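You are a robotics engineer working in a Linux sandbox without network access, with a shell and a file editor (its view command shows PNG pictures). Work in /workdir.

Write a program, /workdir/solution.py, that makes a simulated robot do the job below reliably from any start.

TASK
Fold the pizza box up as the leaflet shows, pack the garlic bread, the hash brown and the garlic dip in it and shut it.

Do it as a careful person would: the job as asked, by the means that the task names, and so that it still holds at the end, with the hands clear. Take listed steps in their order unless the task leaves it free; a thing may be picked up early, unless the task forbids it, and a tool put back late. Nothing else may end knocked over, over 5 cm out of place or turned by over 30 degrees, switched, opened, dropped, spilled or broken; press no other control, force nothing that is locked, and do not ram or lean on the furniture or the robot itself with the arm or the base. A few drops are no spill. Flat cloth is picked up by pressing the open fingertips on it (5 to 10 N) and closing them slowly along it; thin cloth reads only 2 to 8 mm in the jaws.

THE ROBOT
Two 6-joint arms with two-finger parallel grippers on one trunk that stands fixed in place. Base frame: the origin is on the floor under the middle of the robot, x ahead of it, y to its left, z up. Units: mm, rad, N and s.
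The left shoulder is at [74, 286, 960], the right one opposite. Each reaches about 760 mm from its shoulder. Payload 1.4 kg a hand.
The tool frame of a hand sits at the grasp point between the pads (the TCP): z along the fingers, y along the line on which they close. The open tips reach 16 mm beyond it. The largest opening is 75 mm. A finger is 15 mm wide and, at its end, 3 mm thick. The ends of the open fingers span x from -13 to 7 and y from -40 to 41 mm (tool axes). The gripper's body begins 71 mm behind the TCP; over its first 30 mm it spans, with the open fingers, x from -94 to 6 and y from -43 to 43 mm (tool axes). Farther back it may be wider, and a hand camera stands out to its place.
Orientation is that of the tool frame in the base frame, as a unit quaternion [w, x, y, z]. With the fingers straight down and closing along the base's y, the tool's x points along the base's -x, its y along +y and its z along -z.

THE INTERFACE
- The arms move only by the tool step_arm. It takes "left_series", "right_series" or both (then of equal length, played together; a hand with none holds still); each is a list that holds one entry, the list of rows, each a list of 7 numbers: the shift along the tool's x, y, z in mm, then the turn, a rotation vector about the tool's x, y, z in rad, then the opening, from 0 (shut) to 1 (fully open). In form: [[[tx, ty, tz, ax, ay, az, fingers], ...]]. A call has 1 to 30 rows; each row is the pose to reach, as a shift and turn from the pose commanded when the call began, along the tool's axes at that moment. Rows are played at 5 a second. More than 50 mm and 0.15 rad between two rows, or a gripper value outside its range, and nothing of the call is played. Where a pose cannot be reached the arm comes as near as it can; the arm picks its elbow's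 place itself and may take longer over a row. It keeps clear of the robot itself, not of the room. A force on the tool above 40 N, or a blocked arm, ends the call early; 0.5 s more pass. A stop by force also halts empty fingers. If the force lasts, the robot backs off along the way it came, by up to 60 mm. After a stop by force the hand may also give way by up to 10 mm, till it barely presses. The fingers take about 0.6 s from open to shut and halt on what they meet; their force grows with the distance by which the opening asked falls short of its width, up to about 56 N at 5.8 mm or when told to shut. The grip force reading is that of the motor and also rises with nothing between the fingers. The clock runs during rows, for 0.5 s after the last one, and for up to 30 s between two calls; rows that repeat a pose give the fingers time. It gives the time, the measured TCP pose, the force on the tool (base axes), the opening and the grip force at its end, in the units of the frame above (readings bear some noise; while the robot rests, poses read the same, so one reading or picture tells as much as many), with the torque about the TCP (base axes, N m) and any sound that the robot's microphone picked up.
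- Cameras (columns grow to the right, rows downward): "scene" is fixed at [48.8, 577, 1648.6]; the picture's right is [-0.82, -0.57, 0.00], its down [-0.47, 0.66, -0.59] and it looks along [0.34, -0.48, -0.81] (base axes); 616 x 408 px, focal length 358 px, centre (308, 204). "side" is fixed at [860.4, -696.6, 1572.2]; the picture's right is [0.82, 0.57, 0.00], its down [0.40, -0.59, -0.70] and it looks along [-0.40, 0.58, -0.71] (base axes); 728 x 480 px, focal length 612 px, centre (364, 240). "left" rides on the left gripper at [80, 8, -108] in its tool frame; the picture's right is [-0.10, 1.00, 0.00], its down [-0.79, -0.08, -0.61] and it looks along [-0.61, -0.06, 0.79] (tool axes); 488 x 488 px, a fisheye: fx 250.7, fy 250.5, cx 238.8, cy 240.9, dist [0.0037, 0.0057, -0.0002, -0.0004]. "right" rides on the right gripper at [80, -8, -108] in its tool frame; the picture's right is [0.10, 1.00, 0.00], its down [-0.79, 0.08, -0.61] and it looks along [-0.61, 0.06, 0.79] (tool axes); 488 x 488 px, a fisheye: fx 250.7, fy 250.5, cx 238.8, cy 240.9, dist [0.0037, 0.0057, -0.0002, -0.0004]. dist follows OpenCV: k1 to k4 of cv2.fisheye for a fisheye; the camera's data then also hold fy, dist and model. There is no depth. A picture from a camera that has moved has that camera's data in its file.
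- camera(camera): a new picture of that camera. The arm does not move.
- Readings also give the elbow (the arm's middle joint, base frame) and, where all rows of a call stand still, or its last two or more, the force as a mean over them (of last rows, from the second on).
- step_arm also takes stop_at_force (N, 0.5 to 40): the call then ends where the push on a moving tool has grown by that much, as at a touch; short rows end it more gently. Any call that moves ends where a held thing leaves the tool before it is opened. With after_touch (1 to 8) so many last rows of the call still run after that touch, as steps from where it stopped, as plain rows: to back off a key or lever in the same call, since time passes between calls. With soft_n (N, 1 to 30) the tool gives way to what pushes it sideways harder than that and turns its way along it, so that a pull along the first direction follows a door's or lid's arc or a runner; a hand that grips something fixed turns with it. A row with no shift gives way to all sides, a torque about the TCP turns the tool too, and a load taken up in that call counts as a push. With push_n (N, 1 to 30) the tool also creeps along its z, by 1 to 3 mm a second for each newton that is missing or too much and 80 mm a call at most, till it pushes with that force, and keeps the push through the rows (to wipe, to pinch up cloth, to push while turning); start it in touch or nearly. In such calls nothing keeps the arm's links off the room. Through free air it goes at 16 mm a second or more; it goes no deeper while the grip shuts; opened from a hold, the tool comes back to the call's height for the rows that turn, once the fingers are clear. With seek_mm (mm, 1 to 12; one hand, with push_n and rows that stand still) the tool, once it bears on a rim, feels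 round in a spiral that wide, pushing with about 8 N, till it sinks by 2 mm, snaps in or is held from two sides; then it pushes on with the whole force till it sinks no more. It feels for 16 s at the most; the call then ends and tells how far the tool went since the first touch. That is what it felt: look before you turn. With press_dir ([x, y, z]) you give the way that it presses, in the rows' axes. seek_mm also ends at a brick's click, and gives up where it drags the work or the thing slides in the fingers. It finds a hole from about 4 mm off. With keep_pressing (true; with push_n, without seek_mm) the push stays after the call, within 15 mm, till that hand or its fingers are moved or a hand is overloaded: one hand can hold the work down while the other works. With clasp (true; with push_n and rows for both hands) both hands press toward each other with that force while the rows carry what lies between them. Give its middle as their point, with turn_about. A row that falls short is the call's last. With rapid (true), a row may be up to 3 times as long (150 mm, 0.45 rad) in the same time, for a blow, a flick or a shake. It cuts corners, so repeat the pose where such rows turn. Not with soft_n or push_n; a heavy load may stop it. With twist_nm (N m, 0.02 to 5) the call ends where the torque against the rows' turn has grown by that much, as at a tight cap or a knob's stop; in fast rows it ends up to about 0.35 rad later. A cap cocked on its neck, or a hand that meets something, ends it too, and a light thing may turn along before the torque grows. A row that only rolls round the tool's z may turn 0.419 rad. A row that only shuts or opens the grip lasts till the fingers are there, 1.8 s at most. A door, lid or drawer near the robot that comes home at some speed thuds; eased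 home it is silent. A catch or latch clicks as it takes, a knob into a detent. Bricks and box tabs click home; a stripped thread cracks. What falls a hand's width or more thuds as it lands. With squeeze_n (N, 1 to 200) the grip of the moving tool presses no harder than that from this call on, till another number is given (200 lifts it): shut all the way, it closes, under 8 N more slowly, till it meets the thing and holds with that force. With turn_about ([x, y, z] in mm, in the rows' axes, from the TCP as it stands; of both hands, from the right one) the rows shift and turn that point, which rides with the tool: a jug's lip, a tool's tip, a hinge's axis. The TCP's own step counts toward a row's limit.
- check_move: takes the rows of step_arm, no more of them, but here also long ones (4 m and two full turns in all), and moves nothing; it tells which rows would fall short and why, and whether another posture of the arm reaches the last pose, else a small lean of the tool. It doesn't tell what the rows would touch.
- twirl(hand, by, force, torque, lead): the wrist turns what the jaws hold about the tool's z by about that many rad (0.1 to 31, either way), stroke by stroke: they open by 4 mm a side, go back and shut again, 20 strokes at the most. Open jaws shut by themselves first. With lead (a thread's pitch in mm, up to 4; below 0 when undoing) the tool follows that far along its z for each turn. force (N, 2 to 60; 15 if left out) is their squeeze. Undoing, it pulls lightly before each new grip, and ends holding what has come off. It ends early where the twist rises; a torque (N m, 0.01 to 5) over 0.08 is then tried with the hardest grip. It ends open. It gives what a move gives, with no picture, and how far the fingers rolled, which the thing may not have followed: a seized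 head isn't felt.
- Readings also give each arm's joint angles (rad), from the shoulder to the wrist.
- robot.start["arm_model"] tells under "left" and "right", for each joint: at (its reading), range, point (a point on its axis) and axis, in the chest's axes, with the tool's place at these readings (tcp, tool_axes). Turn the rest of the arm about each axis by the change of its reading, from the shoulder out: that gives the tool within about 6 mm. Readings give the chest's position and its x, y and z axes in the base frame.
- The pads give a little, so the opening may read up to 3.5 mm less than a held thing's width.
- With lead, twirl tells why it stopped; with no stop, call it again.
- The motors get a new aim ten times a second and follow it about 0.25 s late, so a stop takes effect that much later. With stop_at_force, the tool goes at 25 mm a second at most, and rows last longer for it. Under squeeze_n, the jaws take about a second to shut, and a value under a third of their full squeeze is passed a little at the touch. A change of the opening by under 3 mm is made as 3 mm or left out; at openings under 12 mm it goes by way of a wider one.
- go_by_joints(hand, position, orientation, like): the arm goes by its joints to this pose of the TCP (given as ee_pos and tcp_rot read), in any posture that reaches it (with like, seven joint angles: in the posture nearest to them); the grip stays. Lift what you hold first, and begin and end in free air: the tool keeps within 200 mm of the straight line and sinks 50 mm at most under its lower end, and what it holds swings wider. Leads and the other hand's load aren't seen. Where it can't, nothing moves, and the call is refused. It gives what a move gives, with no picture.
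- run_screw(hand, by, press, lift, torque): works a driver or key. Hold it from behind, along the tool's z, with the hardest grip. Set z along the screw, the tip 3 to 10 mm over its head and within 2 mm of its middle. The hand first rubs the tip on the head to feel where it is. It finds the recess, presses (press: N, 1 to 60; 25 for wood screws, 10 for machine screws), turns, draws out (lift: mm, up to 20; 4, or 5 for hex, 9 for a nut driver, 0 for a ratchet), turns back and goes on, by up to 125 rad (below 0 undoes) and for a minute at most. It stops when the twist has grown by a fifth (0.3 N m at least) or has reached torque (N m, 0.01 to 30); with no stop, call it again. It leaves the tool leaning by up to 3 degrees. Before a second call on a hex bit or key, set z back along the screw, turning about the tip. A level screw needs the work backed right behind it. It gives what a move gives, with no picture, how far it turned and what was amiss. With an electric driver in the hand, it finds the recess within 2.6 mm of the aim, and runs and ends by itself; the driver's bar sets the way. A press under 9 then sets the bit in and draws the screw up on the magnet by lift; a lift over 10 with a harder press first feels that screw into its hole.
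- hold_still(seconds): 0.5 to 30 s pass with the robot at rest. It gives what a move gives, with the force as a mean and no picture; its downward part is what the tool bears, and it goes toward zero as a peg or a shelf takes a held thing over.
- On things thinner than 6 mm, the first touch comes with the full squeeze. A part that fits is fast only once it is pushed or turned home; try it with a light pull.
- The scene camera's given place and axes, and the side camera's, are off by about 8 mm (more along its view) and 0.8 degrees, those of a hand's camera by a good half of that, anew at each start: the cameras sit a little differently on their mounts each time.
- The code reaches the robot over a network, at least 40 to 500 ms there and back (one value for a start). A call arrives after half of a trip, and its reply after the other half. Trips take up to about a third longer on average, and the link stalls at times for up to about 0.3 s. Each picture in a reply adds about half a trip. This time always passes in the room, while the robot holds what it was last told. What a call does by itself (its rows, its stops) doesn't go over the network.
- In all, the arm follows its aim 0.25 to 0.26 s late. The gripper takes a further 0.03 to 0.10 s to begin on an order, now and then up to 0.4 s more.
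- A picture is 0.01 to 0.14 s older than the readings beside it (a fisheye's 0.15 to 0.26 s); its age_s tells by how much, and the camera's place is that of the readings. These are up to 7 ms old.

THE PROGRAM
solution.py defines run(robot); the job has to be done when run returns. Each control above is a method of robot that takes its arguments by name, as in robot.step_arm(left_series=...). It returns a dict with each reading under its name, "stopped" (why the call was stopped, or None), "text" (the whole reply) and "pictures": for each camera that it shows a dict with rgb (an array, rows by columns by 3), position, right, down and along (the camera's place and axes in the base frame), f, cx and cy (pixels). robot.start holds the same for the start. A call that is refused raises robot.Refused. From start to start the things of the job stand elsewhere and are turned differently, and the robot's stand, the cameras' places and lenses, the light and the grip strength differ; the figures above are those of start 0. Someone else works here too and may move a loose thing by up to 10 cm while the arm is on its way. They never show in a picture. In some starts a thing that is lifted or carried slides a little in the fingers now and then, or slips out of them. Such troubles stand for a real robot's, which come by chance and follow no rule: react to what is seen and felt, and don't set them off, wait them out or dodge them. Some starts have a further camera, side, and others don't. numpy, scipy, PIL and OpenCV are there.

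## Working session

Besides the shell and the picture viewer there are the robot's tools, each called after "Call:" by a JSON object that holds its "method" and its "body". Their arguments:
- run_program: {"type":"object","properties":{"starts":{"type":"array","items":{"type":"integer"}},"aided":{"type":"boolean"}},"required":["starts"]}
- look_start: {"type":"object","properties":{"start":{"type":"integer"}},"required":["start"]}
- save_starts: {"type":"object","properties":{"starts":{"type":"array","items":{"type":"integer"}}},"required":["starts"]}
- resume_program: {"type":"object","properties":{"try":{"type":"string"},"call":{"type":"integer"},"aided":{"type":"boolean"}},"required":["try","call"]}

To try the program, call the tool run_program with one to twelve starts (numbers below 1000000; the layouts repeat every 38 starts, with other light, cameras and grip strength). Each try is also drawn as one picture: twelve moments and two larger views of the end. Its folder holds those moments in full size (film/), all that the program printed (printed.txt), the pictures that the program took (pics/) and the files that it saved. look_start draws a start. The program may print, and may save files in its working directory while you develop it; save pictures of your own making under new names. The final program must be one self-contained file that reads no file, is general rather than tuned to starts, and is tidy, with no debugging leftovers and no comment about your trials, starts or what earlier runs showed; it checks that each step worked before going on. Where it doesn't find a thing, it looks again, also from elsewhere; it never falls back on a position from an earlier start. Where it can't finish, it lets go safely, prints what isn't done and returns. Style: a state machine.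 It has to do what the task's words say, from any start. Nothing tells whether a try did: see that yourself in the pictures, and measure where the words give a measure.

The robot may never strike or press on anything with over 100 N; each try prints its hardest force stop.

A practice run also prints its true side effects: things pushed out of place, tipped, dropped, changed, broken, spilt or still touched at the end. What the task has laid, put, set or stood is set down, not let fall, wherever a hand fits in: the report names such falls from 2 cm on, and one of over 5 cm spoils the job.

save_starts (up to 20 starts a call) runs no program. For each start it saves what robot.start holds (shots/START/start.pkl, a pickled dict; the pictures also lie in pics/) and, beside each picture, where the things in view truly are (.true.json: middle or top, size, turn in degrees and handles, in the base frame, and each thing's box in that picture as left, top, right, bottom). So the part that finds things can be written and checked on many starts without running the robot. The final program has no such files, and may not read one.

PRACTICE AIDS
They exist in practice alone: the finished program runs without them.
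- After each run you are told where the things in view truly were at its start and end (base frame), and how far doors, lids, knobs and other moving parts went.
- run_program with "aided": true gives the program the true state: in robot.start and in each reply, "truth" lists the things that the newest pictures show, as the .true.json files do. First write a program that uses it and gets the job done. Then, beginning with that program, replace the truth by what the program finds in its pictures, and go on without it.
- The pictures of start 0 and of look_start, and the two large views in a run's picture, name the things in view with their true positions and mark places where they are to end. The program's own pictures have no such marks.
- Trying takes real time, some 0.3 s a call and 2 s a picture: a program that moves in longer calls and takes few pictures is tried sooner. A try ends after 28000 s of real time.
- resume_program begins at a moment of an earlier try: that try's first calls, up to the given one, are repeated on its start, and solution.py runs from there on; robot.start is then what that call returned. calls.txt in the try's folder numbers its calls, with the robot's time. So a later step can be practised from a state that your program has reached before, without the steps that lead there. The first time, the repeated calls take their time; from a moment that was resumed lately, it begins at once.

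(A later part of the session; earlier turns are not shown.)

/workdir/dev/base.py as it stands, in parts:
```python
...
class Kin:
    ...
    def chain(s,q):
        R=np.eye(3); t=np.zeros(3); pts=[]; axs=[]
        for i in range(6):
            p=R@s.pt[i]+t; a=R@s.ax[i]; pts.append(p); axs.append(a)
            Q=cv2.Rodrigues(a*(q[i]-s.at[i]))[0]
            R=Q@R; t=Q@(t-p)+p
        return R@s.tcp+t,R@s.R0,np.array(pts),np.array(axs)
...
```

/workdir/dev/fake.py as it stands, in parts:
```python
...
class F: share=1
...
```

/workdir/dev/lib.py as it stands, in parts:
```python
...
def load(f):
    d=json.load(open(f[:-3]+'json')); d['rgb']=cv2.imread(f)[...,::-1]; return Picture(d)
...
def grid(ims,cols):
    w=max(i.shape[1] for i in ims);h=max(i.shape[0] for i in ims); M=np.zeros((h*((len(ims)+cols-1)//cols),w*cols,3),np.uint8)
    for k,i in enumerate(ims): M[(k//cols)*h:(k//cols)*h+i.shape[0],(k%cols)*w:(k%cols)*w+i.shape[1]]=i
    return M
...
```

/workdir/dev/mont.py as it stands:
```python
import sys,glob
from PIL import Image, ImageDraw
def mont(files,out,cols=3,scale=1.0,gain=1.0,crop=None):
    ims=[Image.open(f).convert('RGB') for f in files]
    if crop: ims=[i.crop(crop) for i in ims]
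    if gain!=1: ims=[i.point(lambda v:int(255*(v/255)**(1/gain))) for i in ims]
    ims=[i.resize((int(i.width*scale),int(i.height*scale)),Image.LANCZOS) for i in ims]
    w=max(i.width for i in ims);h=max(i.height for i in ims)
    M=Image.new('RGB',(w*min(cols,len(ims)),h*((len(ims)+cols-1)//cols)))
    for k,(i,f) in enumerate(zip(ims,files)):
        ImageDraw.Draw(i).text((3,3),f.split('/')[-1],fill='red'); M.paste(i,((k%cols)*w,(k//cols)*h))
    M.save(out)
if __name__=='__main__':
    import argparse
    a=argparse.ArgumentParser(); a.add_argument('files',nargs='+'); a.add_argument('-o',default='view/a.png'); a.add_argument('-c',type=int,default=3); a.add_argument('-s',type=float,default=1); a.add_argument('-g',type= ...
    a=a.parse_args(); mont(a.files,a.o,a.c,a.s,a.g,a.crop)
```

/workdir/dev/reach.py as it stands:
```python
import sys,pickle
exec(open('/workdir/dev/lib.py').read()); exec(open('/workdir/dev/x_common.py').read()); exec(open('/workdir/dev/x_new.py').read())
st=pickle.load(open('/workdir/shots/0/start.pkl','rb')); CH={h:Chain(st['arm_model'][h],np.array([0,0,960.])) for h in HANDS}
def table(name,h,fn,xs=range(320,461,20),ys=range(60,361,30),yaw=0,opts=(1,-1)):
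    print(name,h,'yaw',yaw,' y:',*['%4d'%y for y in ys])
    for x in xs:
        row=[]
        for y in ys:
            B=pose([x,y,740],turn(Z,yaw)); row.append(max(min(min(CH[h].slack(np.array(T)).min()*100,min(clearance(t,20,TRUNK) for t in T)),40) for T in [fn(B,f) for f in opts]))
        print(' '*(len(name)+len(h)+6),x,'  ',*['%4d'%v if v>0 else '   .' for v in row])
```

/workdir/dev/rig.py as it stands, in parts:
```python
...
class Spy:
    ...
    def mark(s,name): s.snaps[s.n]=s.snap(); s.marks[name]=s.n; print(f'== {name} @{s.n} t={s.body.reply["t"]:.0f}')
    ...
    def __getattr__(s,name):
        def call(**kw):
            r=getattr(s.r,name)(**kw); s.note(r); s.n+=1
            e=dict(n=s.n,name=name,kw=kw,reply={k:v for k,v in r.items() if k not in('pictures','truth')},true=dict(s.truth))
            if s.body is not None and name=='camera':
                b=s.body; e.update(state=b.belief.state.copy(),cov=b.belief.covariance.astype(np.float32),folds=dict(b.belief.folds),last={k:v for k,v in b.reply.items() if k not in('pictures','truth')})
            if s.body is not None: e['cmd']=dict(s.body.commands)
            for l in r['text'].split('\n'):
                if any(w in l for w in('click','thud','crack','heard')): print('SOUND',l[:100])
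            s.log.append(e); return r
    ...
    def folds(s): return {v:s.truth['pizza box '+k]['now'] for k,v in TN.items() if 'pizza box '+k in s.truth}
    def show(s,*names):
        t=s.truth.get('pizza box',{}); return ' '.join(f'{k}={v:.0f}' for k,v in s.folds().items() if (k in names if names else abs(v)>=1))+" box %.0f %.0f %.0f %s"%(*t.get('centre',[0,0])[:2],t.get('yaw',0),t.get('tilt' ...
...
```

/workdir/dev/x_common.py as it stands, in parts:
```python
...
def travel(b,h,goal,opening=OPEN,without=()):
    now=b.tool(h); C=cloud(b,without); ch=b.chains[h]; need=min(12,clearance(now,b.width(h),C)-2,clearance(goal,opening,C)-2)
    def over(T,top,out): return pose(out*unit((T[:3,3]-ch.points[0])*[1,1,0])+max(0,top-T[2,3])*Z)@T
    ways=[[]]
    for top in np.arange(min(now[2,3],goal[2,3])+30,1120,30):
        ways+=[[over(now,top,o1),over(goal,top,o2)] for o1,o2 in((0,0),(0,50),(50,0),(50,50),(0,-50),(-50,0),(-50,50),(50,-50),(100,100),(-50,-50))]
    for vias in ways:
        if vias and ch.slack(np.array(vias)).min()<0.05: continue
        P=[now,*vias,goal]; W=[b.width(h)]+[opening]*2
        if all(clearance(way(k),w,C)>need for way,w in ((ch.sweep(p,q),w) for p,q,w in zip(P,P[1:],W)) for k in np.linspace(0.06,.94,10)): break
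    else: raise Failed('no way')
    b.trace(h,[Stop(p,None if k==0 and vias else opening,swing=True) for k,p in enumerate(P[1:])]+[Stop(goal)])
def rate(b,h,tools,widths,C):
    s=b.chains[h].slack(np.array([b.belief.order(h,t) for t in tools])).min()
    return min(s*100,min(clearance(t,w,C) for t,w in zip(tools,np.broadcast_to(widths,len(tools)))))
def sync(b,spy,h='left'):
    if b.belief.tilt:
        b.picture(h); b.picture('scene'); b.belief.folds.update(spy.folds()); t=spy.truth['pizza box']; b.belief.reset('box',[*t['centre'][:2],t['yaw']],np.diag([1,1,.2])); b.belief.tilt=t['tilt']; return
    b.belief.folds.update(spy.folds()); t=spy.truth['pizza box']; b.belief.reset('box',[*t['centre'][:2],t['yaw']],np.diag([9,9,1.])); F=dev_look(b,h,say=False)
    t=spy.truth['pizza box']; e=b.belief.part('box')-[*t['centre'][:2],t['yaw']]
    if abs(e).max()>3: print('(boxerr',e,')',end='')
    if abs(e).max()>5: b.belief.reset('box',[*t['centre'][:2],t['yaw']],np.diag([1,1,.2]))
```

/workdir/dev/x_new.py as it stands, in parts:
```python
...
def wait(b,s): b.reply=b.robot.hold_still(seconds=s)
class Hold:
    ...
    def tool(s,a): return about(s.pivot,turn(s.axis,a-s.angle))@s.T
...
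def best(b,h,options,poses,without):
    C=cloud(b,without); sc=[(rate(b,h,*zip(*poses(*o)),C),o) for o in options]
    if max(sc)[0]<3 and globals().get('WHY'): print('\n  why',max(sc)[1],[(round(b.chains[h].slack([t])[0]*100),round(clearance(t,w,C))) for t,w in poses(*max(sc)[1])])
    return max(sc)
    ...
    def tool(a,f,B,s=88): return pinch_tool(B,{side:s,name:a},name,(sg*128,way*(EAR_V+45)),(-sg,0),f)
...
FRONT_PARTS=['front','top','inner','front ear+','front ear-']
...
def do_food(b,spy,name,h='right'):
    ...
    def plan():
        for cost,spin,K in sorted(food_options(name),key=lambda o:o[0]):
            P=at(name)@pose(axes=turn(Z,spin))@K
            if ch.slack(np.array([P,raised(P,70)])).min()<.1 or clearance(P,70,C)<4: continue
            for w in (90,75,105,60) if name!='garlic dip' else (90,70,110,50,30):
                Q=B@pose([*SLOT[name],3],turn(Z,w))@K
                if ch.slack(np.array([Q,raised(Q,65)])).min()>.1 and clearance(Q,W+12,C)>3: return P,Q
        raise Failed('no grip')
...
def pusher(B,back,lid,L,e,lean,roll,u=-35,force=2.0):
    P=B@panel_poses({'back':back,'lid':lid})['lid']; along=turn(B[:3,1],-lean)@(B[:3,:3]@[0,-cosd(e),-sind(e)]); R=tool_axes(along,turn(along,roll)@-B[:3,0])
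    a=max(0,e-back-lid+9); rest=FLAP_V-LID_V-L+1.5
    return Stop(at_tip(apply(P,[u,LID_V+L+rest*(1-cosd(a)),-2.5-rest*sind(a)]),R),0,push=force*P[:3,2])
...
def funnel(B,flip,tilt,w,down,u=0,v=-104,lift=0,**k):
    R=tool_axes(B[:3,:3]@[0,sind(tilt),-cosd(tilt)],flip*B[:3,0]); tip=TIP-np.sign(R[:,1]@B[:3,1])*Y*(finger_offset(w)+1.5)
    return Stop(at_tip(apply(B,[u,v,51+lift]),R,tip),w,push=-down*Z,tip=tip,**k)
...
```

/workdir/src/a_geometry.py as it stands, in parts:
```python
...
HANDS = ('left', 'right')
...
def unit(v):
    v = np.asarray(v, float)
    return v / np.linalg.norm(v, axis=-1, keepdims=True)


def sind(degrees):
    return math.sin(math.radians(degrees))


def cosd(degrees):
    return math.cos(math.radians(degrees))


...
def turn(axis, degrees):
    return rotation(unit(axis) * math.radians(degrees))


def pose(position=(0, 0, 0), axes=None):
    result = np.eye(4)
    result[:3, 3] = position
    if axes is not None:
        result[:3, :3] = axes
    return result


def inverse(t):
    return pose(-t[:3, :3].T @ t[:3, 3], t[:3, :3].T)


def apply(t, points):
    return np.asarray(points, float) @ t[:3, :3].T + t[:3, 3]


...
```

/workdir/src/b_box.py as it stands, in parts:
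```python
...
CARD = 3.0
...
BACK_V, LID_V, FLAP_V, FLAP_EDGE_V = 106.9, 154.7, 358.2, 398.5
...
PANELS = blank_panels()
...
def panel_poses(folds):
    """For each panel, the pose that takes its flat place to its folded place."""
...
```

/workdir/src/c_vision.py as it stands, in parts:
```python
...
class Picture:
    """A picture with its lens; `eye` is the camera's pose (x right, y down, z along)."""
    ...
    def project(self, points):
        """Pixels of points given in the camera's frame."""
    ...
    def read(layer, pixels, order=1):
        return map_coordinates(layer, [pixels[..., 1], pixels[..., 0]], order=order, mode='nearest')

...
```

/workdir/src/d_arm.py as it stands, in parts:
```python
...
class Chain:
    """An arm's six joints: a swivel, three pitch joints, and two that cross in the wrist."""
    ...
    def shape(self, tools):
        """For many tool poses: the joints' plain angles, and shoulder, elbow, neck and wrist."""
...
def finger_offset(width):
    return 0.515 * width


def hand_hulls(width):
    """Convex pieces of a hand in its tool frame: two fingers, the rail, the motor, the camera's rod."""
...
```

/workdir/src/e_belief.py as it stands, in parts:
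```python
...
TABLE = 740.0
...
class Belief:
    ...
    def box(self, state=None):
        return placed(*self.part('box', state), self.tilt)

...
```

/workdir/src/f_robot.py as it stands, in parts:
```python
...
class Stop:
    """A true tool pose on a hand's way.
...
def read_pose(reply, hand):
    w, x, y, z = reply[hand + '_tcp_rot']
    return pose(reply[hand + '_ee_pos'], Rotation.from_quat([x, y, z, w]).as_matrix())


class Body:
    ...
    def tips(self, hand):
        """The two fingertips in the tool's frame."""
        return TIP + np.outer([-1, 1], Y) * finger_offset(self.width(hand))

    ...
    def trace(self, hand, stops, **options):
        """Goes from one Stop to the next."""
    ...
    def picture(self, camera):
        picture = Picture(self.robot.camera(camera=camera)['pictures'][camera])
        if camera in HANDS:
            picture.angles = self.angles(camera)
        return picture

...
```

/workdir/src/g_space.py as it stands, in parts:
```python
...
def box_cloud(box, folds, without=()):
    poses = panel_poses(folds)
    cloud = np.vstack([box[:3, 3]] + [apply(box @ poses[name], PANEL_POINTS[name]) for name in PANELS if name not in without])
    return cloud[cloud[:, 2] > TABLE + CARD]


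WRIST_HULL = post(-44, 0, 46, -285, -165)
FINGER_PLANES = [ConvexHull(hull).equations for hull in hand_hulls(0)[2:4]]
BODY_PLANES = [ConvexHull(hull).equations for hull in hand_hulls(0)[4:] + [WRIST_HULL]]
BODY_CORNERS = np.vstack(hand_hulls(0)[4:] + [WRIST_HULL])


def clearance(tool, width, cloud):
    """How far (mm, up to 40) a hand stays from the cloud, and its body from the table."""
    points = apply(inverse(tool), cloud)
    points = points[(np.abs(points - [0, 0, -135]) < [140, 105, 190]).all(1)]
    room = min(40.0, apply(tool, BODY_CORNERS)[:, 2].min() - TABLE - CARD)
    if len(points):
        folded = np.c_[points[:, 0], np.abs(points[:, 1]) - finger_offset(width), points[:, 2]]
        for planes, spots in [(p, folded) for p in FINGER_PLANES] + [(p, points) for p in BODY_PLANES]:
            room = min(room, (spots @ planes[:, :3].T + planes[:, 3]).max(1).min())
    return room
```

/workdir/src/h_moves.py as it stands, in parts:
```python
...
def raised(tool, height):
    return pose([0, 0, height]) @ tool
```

```bash
cd /workdir && cat runs/059*/printed.txt; ls runs/059*/ runs/059*/pics | head -80; cat dev/fake2.py dev/lib.py
```

```text
wing+ 10 0 27 40 w2.0 back=27 flap=-1 wing+=0 box 417 220 163 19 bent side-=90 back=26 lid=9 flap=-12 wing+=154 box 419 222 163 18 w2.0 [-0.6  0.2  0.4 -0.  -0.2  0.2]
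 -> side-=90 back=26 lid=9 flap=-1 wing+=92 box 418 220 163 19
== wing+ @182 t=480
unspin back=23 lid=8 wing-=91 wing+=92 box 362 141 -16 
== unspin @185 t=489
flap 50 0 -1 20 23 8(boxerr [-0.4 -3.5  0.2] ) w2.2 back=23 flap=19 box 362 141 -16 1 bent back=22 lid=9 flap=132 wing-=91 wing+=92 box 362 135 -16 1 w2.2 [ 0.1 -0.4  1.1 -0.1  0.1  0. ]
 -> back=23 lid=8 flap=78 wing-=91 wing+=92 box 361 139 -16 
== flap @194 t=517
garlic bread w44.5 g1.7 w39.8 [401.0, 131.0, 812.0] -> [40.1  2.6 13. ] 0 back=23 box 361 139 -16 
hash brown w47.6 g3.3 w47.6 [334.0, 191.0, 817.0] -> [-39.8  39.6  12. ] 0 back=23 box 361 139 -16 
garlic dip w51.2 g6.4 w51.2 [309.0, 111.0, 823.0] -> [-42.3 -41.7  17. ] 0 back=23 box 361 139 -16 
== food @215 t=564
hold 0 0 -1 22
push 24 0 22
== ready @220 t=574
 up back=82 lid=21 flap=78 wing-=91 wing+=92 box 360 136 -16  [1.5 1.  0.5] [ 0.4 -0.1 10.3]
 A back=90 lid=22 flap=79 wing-=91 wing+=92 box 357 130 -14  [ 3.  16.2 10. ] [ 3.2  0.5 13.2]
 look right 9 0.01 1.5 [-2.7  0.7  0.2] {}
 anchor back=85 lid=18 flap=79 wing-=91 wing+=92 box 378 92 -21 26 [0.2 0.3 1. ] [-0.6 -0.3 12.7]
[  -1.5 -121.1   39.6]
== anchor @227 t=585
 D back=91 lid=70 flap=-38 wing-=91 wing+=92 box 387 76 -23 6 [ 0.2 16.3 11.2] [ 0.8 -6.7 25.6]
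== D @229 t=587
 funnel back=87 lid=73 flap=-56 wing-=91 wing+=92 box 385 76 -21 4 [ 1.6 13.6 11.2] [-0.2 -9.5 13. ]
FAILED the left arm stopped: stopped in row 4 (left hand): the force on the tool passed its limit at 49 N (the readings are from after the stop); the commanded pose is now the measured one
runs/059_start35/:
calls.txt
film
film.png
log.pkl
pics
printed.txt
solution.py

runs/059_start35/pics:
215_scene.json
215_scene.png
218_right.json
218_right.png
219_scene.json
219_scene.png
223_scene.json
223_scene.png
224_right.json
224_right.png
226_right.json
226_right.png
227_scene.json
227_scene.png
231_left.json
231_left.png
233_left.json
233_left.png
238_scene.json
238_scene.png
240_left.json
240_left.png
243_right.json
243_right.png
246_right.json
246_right.png
248_right.json
248_right.png
250_right.json
250_right.png
254_right.json
254_right.png
256_right.json
256_right.png
258_right.json
258_right.png
261_right.json
261_right.png
263_right.json
263_right.png
266_right.json
266_right.png
269_left.json
269_left.png
271_left.json
271_left.png
273_scene.json
273_scene.png
275_right.json
275_right.png
278_right.json
278_right.png
280_right.json
280_right.png
"""dry run of a resumed experiment"""
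import pickle,sys,json,glob,numpy as np,base64,zlib
src=open('/workdir/dev/fake.py').read().split("import os; os.chdir")[0]; exec(src)
d=pickle.loads(zlib.decompress(base64.b64decode(RESUME[1])))
fk=Fake(0); fk.r=dict(d['reply']); fk.r['truth']=list(d['truth'].values()); fk.start=dict(fk.r); fk.r['pictures']=pickle.load(open('/workdir/shots/0/start.pkl','rb'))['pictures']
fk.ch={h:Chain(d['model'][h],np.array([0,0,960.])) for h in HANDS}
for h in HANDS:
    T=d['body']['commands'][h]; q=Rotation.from_matrix(T[:3,:3]).as_quat(); fk.r.update({h+'_ee_pos':T[:3,3],h+'_tcp_rot':[q[3],*q[:3]]})
for a in sys.argv[1:]:
    k,v=a.split('='); T={t['name']:t for t in fk.r['truth']}
    if k=='box': v=[float(x) for x in v.split(',')]; T['pizza box']['centre'][:2]=v[:2]; T['pizza box']['yaw']=v[2]
    else: T['pizza box '+{v_:k_ for k_,v_ in TN.items()}[k.replace('_',' ')]]['now']=float(v)
g['sync']=lambda b,spy,h='left':b.belief.folds.update(spy.folds())
import os; os.chdir('/tmp'); g['run'](fk)
import glob,json,pickle,sys,time
for f in sorted(glob.glob('/workdir/src/*.py')): exec(compile(open(f).read(),f,'exec'))
np.set_printoptions(suppress=True,precision=1,linewidth=200)
def load(f):
    d=json.load(open(f[:-3]+'json')); d['rgb']=cv2.imread(f)[...,::-1]; return Picture(d)
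def overlay(pic,eye,folds,s=2,gain=1.0,extra=None):
    I=cv2.resize((255*(pic.rgb[...,::-1]/255)**(1/gain)).astype(np.uint8),None,fx=s,fy=s,interpolation=cv2.INTER_CUBIC)
    L=Lines(pic,eye,folds)
    for p,k in zip(L.pixels,L.kinds): cv2.circle(I,tuple(int(v) for v in ((p+.5)*s-.5)*8),8,[(0,0,255),(0,255,0),(255,0,0)][k],-1,cv2.LINE_AA,3)
    for c in cv2.findContours(cv2.resize(pic.usable,None,fx=s,fy=s),cv2.RETR_LIST,cv2.CHAIN_APPROX_NONE)[0]: cv2.polylines(I,[c],True,(0,255,255),1)
    return I
def grid(ims,cols):
    w=max(i.shape[1] for i in ims);h=max(i.shape[0] for i in ims); M=np.zeros((h*((len(ims)+cols-1)//cols),w*cols,3),np.uint8)
    for k,i in enumerate(ims): M[(k//cols)*h:(k//cols)*h+i.shape[0],(k%cols)*w:(k%cols)*w+i.shape[1]]=i
    return M
def topview(pic,eye,u0,v0,w,h,s,z=3):
    u,v=np.meshgrid(np.arange(int(w*s))/s+u0,np.arange(int(h*s))/s+v0)
    q=pic.project(apply(inverse(eye),np.stack([u,v,0*u+z],-1))).astype(np.float32)
    return cv2.remap(pic.rgb[...,::-1].copy(),q[...,0],q[...,1],cv2.INTER_CUBIC),pic.sees(q)
exec(open('/workdir/dev/rig.py').read())
def true_box(truth):
    """box pose averaged over the flat panels' centres"""
    t={x['name']:x for x in truth}; b=t['pizza box']
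    return pose([*b['centre'][:2],740],turn(Z,b['yaw']))
```

```bash
cd /workdir && ls runs/059*/pics/*.png | tail -12; python3 dev/mont.py $(ls runs/059*/pics/*.png | tail -7 | head -6) -c 3 -s 1 -g 1.3; python3 dev/calls.py 059 218 232 left back lid flap
```

```text
runs/059_start35/pics/254_right.png
runs/059_start35/pics/256_right.png
runs/059_start35/pics/258_right.png
runs/059_start35/pics/261_right.png
runs/059_start35/pics/263_right.png
runs/059_start35/pics/266_right.png
runs/059_start35/pics/269_left.png
runs/059_start35/pics/271_left.png
runs/059_start35/pics/273_scene.png
runs/059_start35/pics/275_right.png
runs/059_start35/pics/278_right.png
runs/059_start35/pics/280_right.png
219 -32,350,103 / -32,350,103 z 22,-22 w0 g37 F -0,0,-0 box 360,136,-16 23,7,78 
221 -35,73,231 / -35,73,231 z 17,-43 w0 g37 F 1,1,0 box 360,136,-16 82,21,78 
223 -17,58,168 / -17,58,168 z 21,-32 w0 g37 F -1,16,10 box 357,130,-14 90,22,79 
228 -63,59,77 / -63,59,77 z 24,-19 w0 g37 F -6,15,11 box 387,76,-23 91,70,-38 
232 -60,59,77 / -60,58,77 z 23,-22 w1 g3 F -4,6,14 box 385,75,-22 85,74,-55 STOP
```

View /workdir/view/a.png

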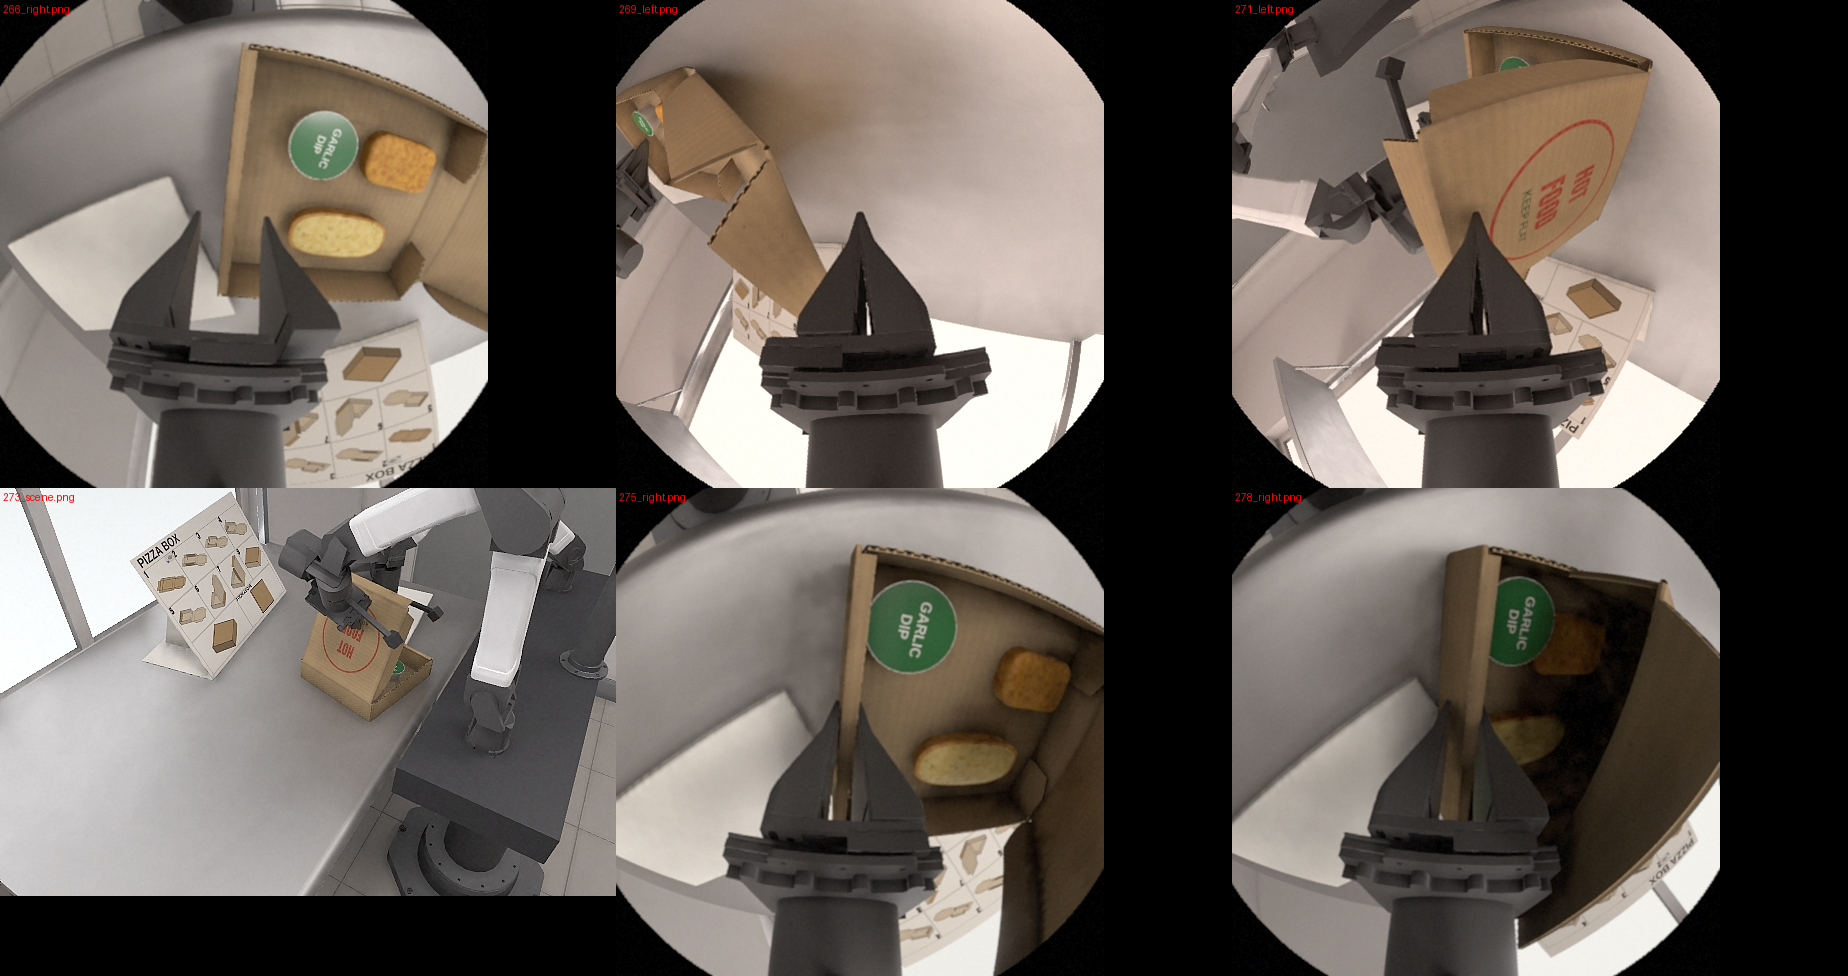

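```bash
cd /workdir && python3 dev/calls.py 059 218 232 left back lid flap side- side+ "back ear-" "back ear+" wing- wing+;  python3 dev/calls.py 059 216 232 right back lid; python3 - <<'P'
exec(open('/workdir/dev/lib.py').read())
D=pickle.load(open(glob.glob('/workdir/runs/059*/log.pkl')[0],'rb'))
for e in D['log']:
    if e['n'] in (221,222,223,224):
        print(e['n'],e['name'],e['reply']['text'][:900] if e['n']==223 else '')
        if e['n'] in(222,224): print({k[10:]:(v.get('now')) for k,v in e['true'].items() if 'now' in v})
P
```

```text
219 -32,350,103 / -32,350,103 z 22,-22 w0 g37 F -0,0,-0 box 360,136,-16 23,7,78,90,89,82,81,91,92 
221 -35,73,231 / -35,73,231 z 17,-43 w0 g37 F 1,1,0 box 360,136,-16 82,21,78,89,89,82,81,91,92 
223 -17,58,168 / -17,58,168 z 21,-32 w0 g37 F -1,16,10 box 357,130,-14 90,22,79,89,89,90,81,91,92 
228 -63,59,77 / -63,59,77 z 24,-19 w0 g37 F -6,15,11 box 387,76,-23 91,70,-38,89,89,110,110,91,92 
232 -60,59,77 / -60,58,77 z 23,-22 w1 g3 F -4,6,14 box 385,75,-22 85,74,-55,90,89,89,89,91,92 STOP
216 -2,-84,79 / -1,-123,79 z -0,0 w37 g0 F -1,-1,0 box 361,139,-16 23,8 
218 3,-97,24 / 3,-106,24 z 0,0 w9 g52 F 1,1,12 box 360,136,-16 23,8 
225 -9,-102,50 / -9,-111,46 z 0,25 w10 g52 F 1,1,-6 box 371,113,-19 90,26 
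227 -12,-100,42 / -11,-108,37 z -1,27 w9 g52 F -0,-0,13 box 378,92,-21 85,18 
230 -18,-93,42 / -18,-106,38 z 1,14 w13 g52 F 3,-9,13 box 385,76,-21 87,73 
221 step_arm 
222 camera 
{'left front ear': 89.6, 'front wall': 89.6, 'wall top': 88.6, 'inner wall': 92.0, 'left side': 89.1, 'right front ear': 89.6, 'right side': 89.1, 'left back ear': 82.4, 'back wall': 82.3, 'right back ear': 81.2, 'lid': 21.2, 'left lid wing': 91.4, 'right lid wing': 92.2, 'lid flap': 77.6}
223 step_arm t: 579.6
left_ee_pos: [352.8, 196.5, 922.4]
left_tcp_rot: [0.159, 0.113, 0.927, -0.32]
left_force: [3.0, 16.2, 10.0]
left_moment: [0.11, 0.03, -0.02]
left_gripper_width: 0.0
left_gripper_force: 36.8
left_joint angles: [0.012, 0.072, 0.0, 2.105, 0.665, 0.894, -0.124]
left_elbow: [99.1, 298.9, 1223.1]
right_ee_pos: [332.2, 30.8, 778.5]
right_tcp_rot: [-0.019, 0.107, 0.994, 0.016]
right_force: [3.2, 0.5, 13.2]
right_moment: [-0.12, 0.04, 0.51]
right_gripper_width: 8.7
right_gripper_force: 51.9
right_joint angles: [0.777, 0.878, 0.0, 1.389, 0.871, 1.522, 0.993]
right_elbow: [219.2, -143.0, 1128.3]
left joints allow a turn about the tool's z of: [2.094, -2.269]
the right forearm leant on something, up to 14 N
chest position: [-0.1, 0.2, 959.9]
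chest axes: [[1.0, 0.0, 0.0003], [0.0, 1.0, -0.0001], [-0.0003, 0.0001, 1.0]]
224 camera 
{'left front ear': 89.6, 'front wall': 89.9, 'wall top': 88.6, 'inner wall': 92.0, 'left side': 89.1, 'right front ear': 89.6, 'right side': 89.1, 'left back ear': 90.1, 'back wall': 90.5, 'right back ear': 81.2, 'lid': 22.5, 'left lid wing': 91.4, 'right lid wing': 92.2, 'lid flap': 78.9}
```

```bash
cd /workdir && python3 - <<'P'
exec(open('/workdir/dev/lib.py').read())
D=pickle.load(open(glob.glob('/workdir/runs/059*/log.pkl')[0],'rb'))
ch={k:Chain(D['model'][k],np.array([0,0,960.])) for k in HANDS}
e=[e for e in D['log'] if e['n']==223][0]; r=e['reply']
B=pose([357,130,740],turn(Z,-14))
for h in HANDS:
    T=read_pose(r,h); print(h,ch[h].links,ch[h].wrist); print(apply(inverse(B),ch[h].shape(T[None])[1][0]))
P=panel_poses({'back':90.5,'lid':22.5,'flap':79})
print(apply(P['flap'],[[0,FLAP_V,0],[0,FLAP_EDGE_V,0]]))
import collections
for f in sorted(glob.glob('/workdir/runs/0[45]*/log.pkl')):
    D=pickle.load(open(f,'rb'))
    if isinstance(D,dict):
        for e in D['log']:
            for l in e['reply']['text'].split('\n'):
                if 'leant' in l: print(f[14:25],e['n'],l)
P
python3 dev/mont.py runs/059*/pics/271_left.png runs/059*/pics/273_scene.png -c 2 -s 1.7 -g 1.5; ls runs/059*/film
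```

```text
left [264.  252.2  74. ] [ -44.    -0.  -166.3]
[[-309.8   97.7  220. ]
 [-291.2  102.1  483.3]
 [ -62.1  156.3  393.1]
 [ -40.8  161.3  322.4]]
right [264.  252.3  74. ] [ -44.     0.  -166.3]
[[-173.7 -472.   220. ]
 [ -67.4 -298.5  388.2]
 [  50.8 -105.4  276.8]
 [  50.9 -105.3  202.8]]
[[  0.   26.7 238.1]
 [  0.  -12.8 229.7]]
041_start17 76 the left forearm leant on something, up to 14 N
042_start17 49 the left forearm leant on something, up to 39 N
042_start35 55 the left forearm leant on something, up to 34 N
044_start35 44 the left forearm leant on something, up to 24 N
044_start35 45 the left forearm leant on something, up to 20 N
044_start35 46 the left forearm leant on something, up to 17 N
059_start35 223 the right forearm leant on something, up to 14 N
059_start35 225 the right forearm leant on something, up to 13 N
059_start35 228 the right forearm leant on something, up to 6 N
00_404s.png
01_426s.png
02_446s.png
03_452s.png
04_472s.png
05_476s.png
06_504s.png
07_511s.png
08_539s.png
09_568s.png
10_580s.png
11_591s.png
```

View /workdir/view/a.png

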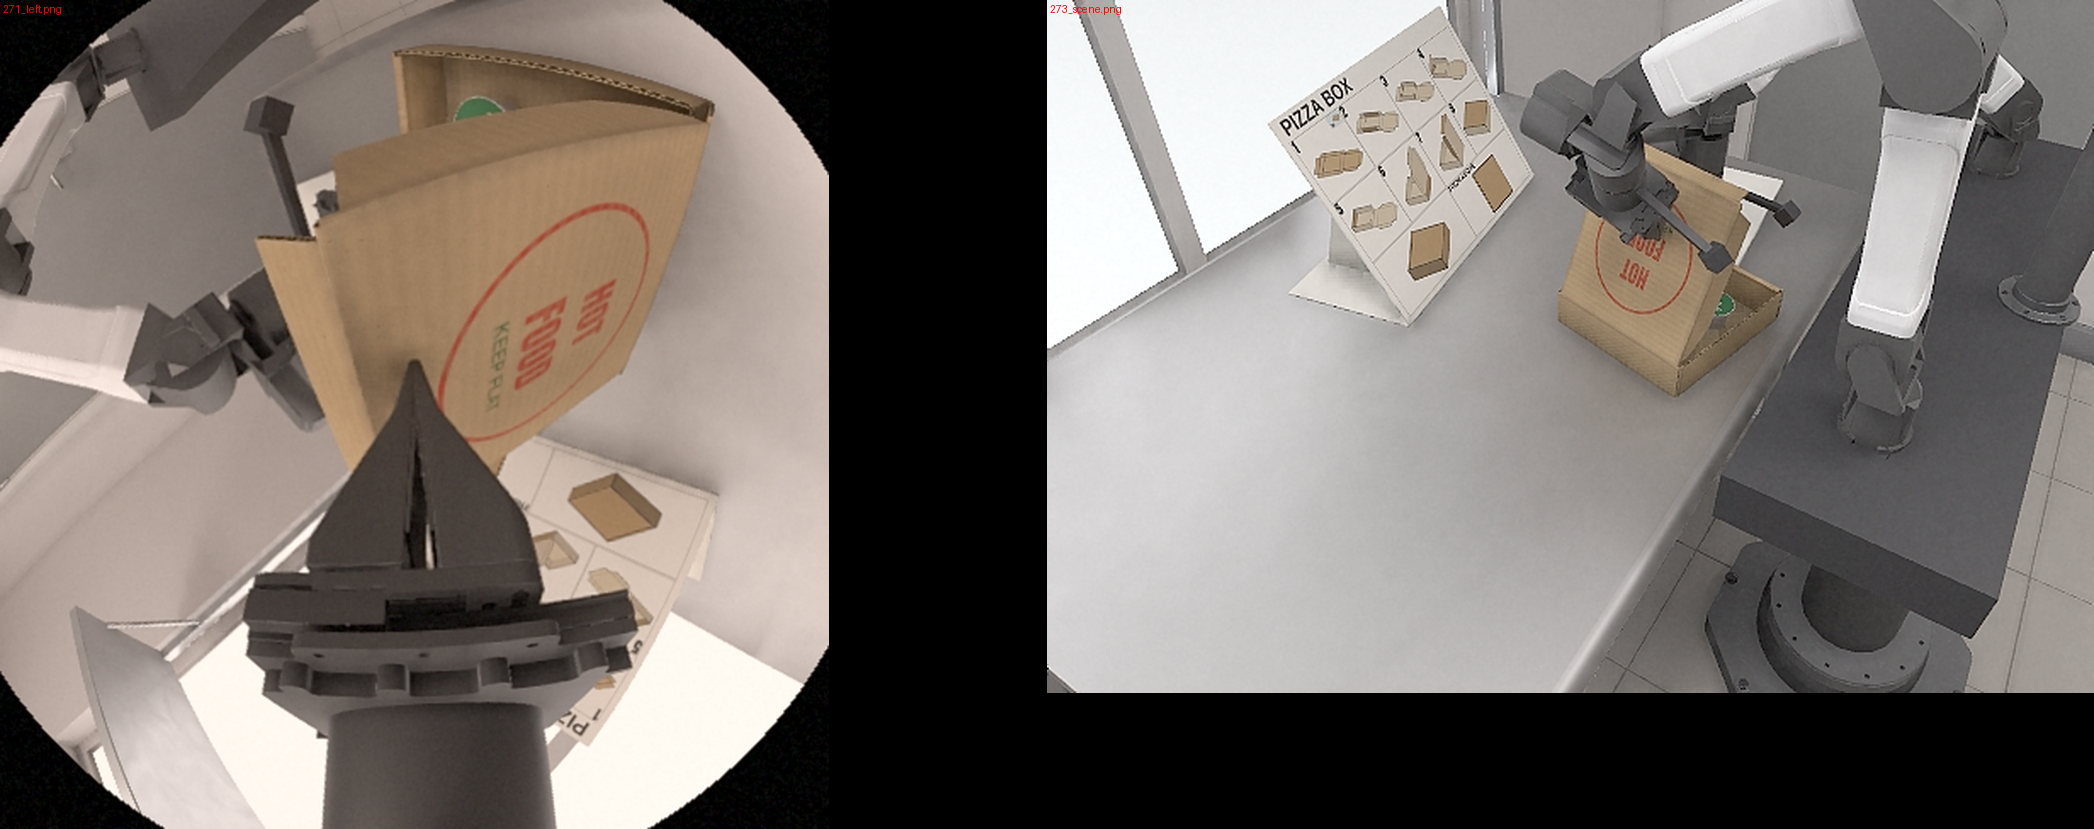

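```bash
cd /workdir && cat > dev/motor.py <<'P'
exec(open('/workdir/dev/lib.py').read())
ims=[]
def draw(pic,ch,T,s=4):
    ang,pts=ch.shape(T[None]); sh,el,neck,wr=pts[0]; side=unit(np.cross(Z,(wr-ch.points[0])*[1,1,0])); up=unit(neck-wr); ahead=np.cross(side,up)
    I=cv2.resize((255*(pic.rgb[...,::-1]/255)**(1/1.6)).astype(np.uint8),None,fx=s,fy=s,interpolation=cv2.INTER_CUBIC); pr=lambda P:((pic.project(apply(inverse(pic.eye),P))+.5)*s).astype(np.int32)
    for d in (40,70,100):
        cv2.polylines(I,[pr(np.array([wr+d*ahead+30*(cosd(a)*side+sind(a)*up) for a in range(0,360,15)]))],True,(0,0,255),1)
    cv2.polylines(I,[pr(np.array([el,neck,wr,wr+100*ahead]))],False,(0,255,0),1)
    c=pr(wr[None])[0]; return I[max(0,c[1]-260):c[1]+260,max(0,c[0]-300):c[0]+300]
D=pickle.load(open(glob.glob('/workdir/runs/059*/log.pkl')[0],'rb')); ch={k:Chain(D['model'][k],np.array([0,0,960.])) for k in HANDS}
r=[e for e in D['log'] if e['n']==223][0]['reply']; ims.append(draw(load('runs/059_start35/pics/273_scene.png'),ch['left'],read_pose(r,'left')))
s=pickle.load(open('shots/0/start.pkl','rb'))
for cam,h in(('side','left'),('side','right'),('scene','left')): ims.append(draw(Picture(s['pictures'][cam]),ch[h],read_pose(s,h)))
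cv2.imwrite('view/a.png',grid(ims,4))
P
python3 dev/motor.py
```

```text
(no output)
```

View /workdir/view/a.png

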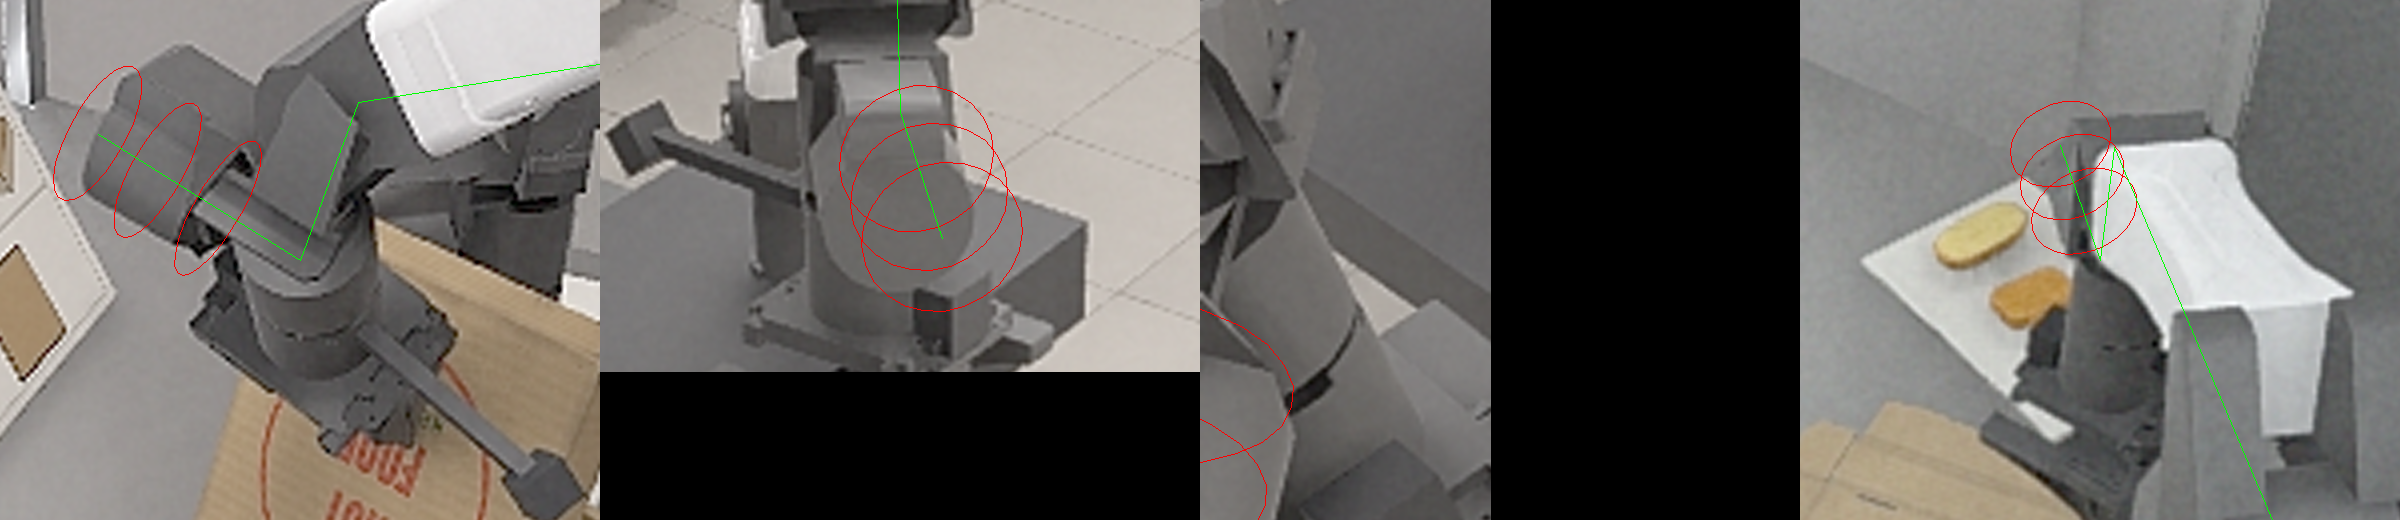

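```bash
cd /workdir
python3 - <<'P'
s=open('/workdir/src/g_space.py').read()
a=s.index("WRIST_HULL =")
s=s[:a]+'''FINGER_PLANES = [ConvexHull(hull).equations for hull in hand_hulls(0)[2:4]]
BODY_PLANES = [ConvexHull(hull).equations for hull in hand_hulls(0)[4:]]
BODY_CORNERS = np.vstack(hand_hulls(0)[4:])
WRIST_BLOCKS = np.array([[(-34, -34, -32), (96, 34, 52)], [(-42, -44, 30), (42, 44, 112)]], float)


def clearance(chain, tool, width, cloud):
    """How far (mm, up to 40) a hand and its wrist stay from the cloud, and all but the fingers from the table."""
    _, _, neck, wrist = chain.shape(tool[None])[1][0]
    side, up = unit(np.cross(Z, wrist - chain.points[0])), unit(neck - wrist)
    points = (cloud - wrist) @ np.column_stack([np.cross(side, up), side, up])
    room = min(40.0, apply(tool, BODY_CORNERS)[:, 2].min() - TABLE - CARD, wrist[2] - TABLE - 45,
               *(np.maximum(low - points, points - high).max(1).min() for low, high in WRIST_BLOCKS))
    points = apply(inverse(tool), cloud)
    points = points[(np.abs(points - [0, 0, -75]) < [140, 105, 132]).all(1)]
    if len(points):
        folded = np.c_[points[:, 0], np.abs(points[:, 1]) - finger_offset(width), points[:, 2]]
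        for planes, spots in [(p, folded) for p in FINGER_PLANES] + [(p, points) for p in BODY_PLANES]:
            room = min(room, (spots @ planes[:, :3].T + planes[:, 3]).max(1).min())
    return room
'''
open('/workdir/src/g_space.py','w').write(s)
import re
s=open('/workdir/dev/x_common.py').read()
s=s.replace('clearance(now','clearance(ch,now').replace('clearance(goal','clearance(ch,goal').replace('clearance(way','clearance(ch,way').replace('clearance(t,w,C)','clearance(b.chains[h],t,w,C)')
open('/workdir/dev/x_common.py','w').write(s)
s=open('/workdir/dev/x_new.py').read()
s=s.replace('clearance(t,w,C)','clearance(b.chains[h],t,w,C)').replace('clearance(P,','clearance(ch,P,').replace('clearance(Q,','clearance(ch,Q,')
open('/workdir/dev/x_new.py','w').write(s)
s=open('/workdir/dev/rig.py').read()
s=s.replace("for w in('click','thud','crack','heard')","for w in('click','thud','crack','heard','leant')")
open('/workdir/dev/rig.py','w').write(s)
P
cat > dev/e36.py <<'P'
def push_path2(b0,l0):
    P=[(b0+(88-b0)*k,l0+(16-l0)*k,186-16*k,68-20*k) for k in np.linspace(0,1,7)]
    return P+[(90,l,L,e) for l,L,e in((22,162,48),(30,153,50),(38,144,52),(46,135,54),(54,126,56),(62,118,58),(70,110,60))]
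def experiment(b,spy):
    B=b.belief.box(); F=spy.folds(); say=lambda n:print(' '+n,spy.show('back','lid','flap','back ear+','back ear-'),b.load('left')[:3],b.load('right')[:3],apply(inverse(b.belief.box())@b.tool('right'),b.tips('right'))[:,1:].ravel())
    f=-1; A=push_path2(F['back'],F['lid'])
    for f in(1,-1):
      for t in(20,26,32): print(f,t,[round(rate(b,'right',[funnel(B,f,t,0,0).tool],[0],box_cloud(B,{**F,'back':90,'lid':l},FRONT_PARTS))) for l in(15,25,35,45,55,62,70)])
    travel(b,'right',funnel(B,f,30,30,0,lift=50).tool,30); sync(b,spy,'right'); B=b.belief.box()
    b.trace('right',[funnel(B,f,30,0,0,lift=30),funnel(B,f,30,0,0,lift=6,pace=20),funnel(B,f,30,0,0,lift=6)],gripping=False,squeeze_n=200); say('hover')
    b.trace('right',[funnel(B,f,30,0,0,rows=2),funnel(B,f,30,0,16,rows=3)],gripping=False); say('anchor')
    s,(ll,roll)=best(b,'left',list(itertools.product((0,12,24),(0,180))),lambda ll,roll:[(pose(25*B[:3,1])@pusher(B,*A[0],ll,roll).tool,0)]+[(pusher(B,*p,ll,roll).tool,0) for p in A[::2]],list(PANELS)); print('push',ll,roll,'%.0f'%s)
    S=lambda *p,**k:pusher(B,*p,ll,roll,**k); T=S(*A[0]).tool; out=B[:3,:3]@[0,25,0]
    travel(b,'left',pose(out)@T,0); spy.mark('ready')
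    b.trace('left',[S(*p) for p in A[:7]+A[6:7]],gripping=False); b.picture('right'); say('up')
    b.trace('left',[S(*p) for p in A[7:11]+A[10:11]],gripping=False); b.picture('right'); say('46')
    b.trace('left',[S(*p) for p in A[11:]+A[-1:]*2],gripping=False); b.picture('right'); say('D'); spy.mark('D')
    b.trace('right',[funnel(B,f,26,0,16),funnel(B,f,21,0,16),funnel(B,f,21,8,16,rows=3)],gripping=False); b.picture('right'); say('funnel')
    b.trace('left',[S(90,l,106,60,force=3) for l in (74,77,80,82,82,82)],gripping=False); b.picture('right'); say('in'); spy.mark('in')
    if spy.folds()['lid']<80 or spy.folds()['flap']<80: return
    b.trace('right',[funnel(B,f,21,8,0,rows=2),funnel(B,f,21,8,0,v=-125,lift=12),funnel(B,f,21,8,0,v=-170,lift=70)],gripping=False); b.picture('right'); say('away')
    b.trace('left',[S(90,86,106,60,force=4),S(90,90,106,60,force=5),S(90,90,106,60,force=10),S(90,90,106,60,force=10)],gripping=False); wait(b,6); b.picture('right'); say('home'); spy.mark('home')
    T=S(90,90,106,60).tool; b.trace('left',[Stop(raised(T,25),rows=2),Stop(raised(T,90))],gripping=False); wait(b,3); b.picture('right'); b.picture('scene'); say('free')
P
dev/mk dev/e36.py 059 215 && python3 dev/fake2.py 2>&1 | tail -22
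```

```text
1 20 [12, 12, 12, 12, 0, 5, 0]
1 26 [12, 12, 12, 12, 6, 12, 3]
1 32 [13, 13, 13, 13, 11, 13, 7]
-1 20 [40, 31, 20, 25, 0, 5, 0]
-1 26 [40, 40, 28, 35, 6, 12, 3]
-1 32 [40, 40, 37, 40, 11, 18, 7]
 hover back ear-=82 back ear+=81 back=23 lid=8 flap=78 box 361 139 -16  [ 0.5  0.  -0.2] [ 0.3 -0.3 -1.8] [-103.2   57.2 -103.2   57.2]
 anchor back ear-=82 back ear+=81 back=23 lid=8 flap=78 box 361 139 -16  [ 0.5  0.  -0.2] [ 0.3 -0.3 -1.8] [-143.1   22.1 -143.1   22.1]
push 24 0 26
== ready @219 t=574
 up back ear-=82 back ear+=81 back=23 lid=8 flap=78 box 361 139 -16  [ 0.5  0.  -0.2] [ 0.3 -0.3 -1.8] [-143.1   22.1 -143.1   22.1]
 46 back ear-=82 back ear+=81 back=23 lid=8 flap=78 box 361 139 -16  [ 0.5  0.  -0.2] [ 0.3 -0.3 -1.8] [-143.1   22.1 -143.1   22.1]
 D back ear-=82 back ear+=81 back=23 lid=8 flap=78 box 361 139 -16  [ 0.5  0.  -0.2] [ 0.3 -0.3 -1.8] [-143.1   22.1 -143.1   22.1]
== D @225 t=581
 funnel back ear-=82 back ear+=81 back=23 lid=8 flap=78 box 361 139 -16  [ 0.5  0.  -0.2] [ 0.3 -0.3 -1.8] [-134.4   29.8 -126.4   31.6]
 in back ear-=82 back ear+=81 back=23 lid=8 flap=78 box 361 139 -16  [ 0.5  0.  -0.2] [ 0.3 -0.3 -1.8] [-134.4   29.8 -126.4   31.6]
== in @229 t=586
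```

```bash
cd /workdir && sed -i 's/,0,16,rows/,0,12,rows/; s/funnel(B,f,26,0,16),funnel(B,f,21,0,16),funnel(B,f,21,8,16/funnel(B,f,26,0,12),funnel(B,f,21,0,12),funnel(B,f,21,8,12/; /^    for f in(1,-1):$/d; /for t in(20,26,32)/d' dev/e36.py && dev/mk dev/e36.py 059 215 && python3 dev/fake2.py 2>&1 | tail -2
```

```text
 in back ear-=82 back ear+=81 back=23 lid=8 flap=78 box 361 139 -16  [ 0.5  0.  -0.2] [ 0.3 -0.3 -1.8] [-126.3   34.7 -118.4   36.8]
== in @229 t=586
```

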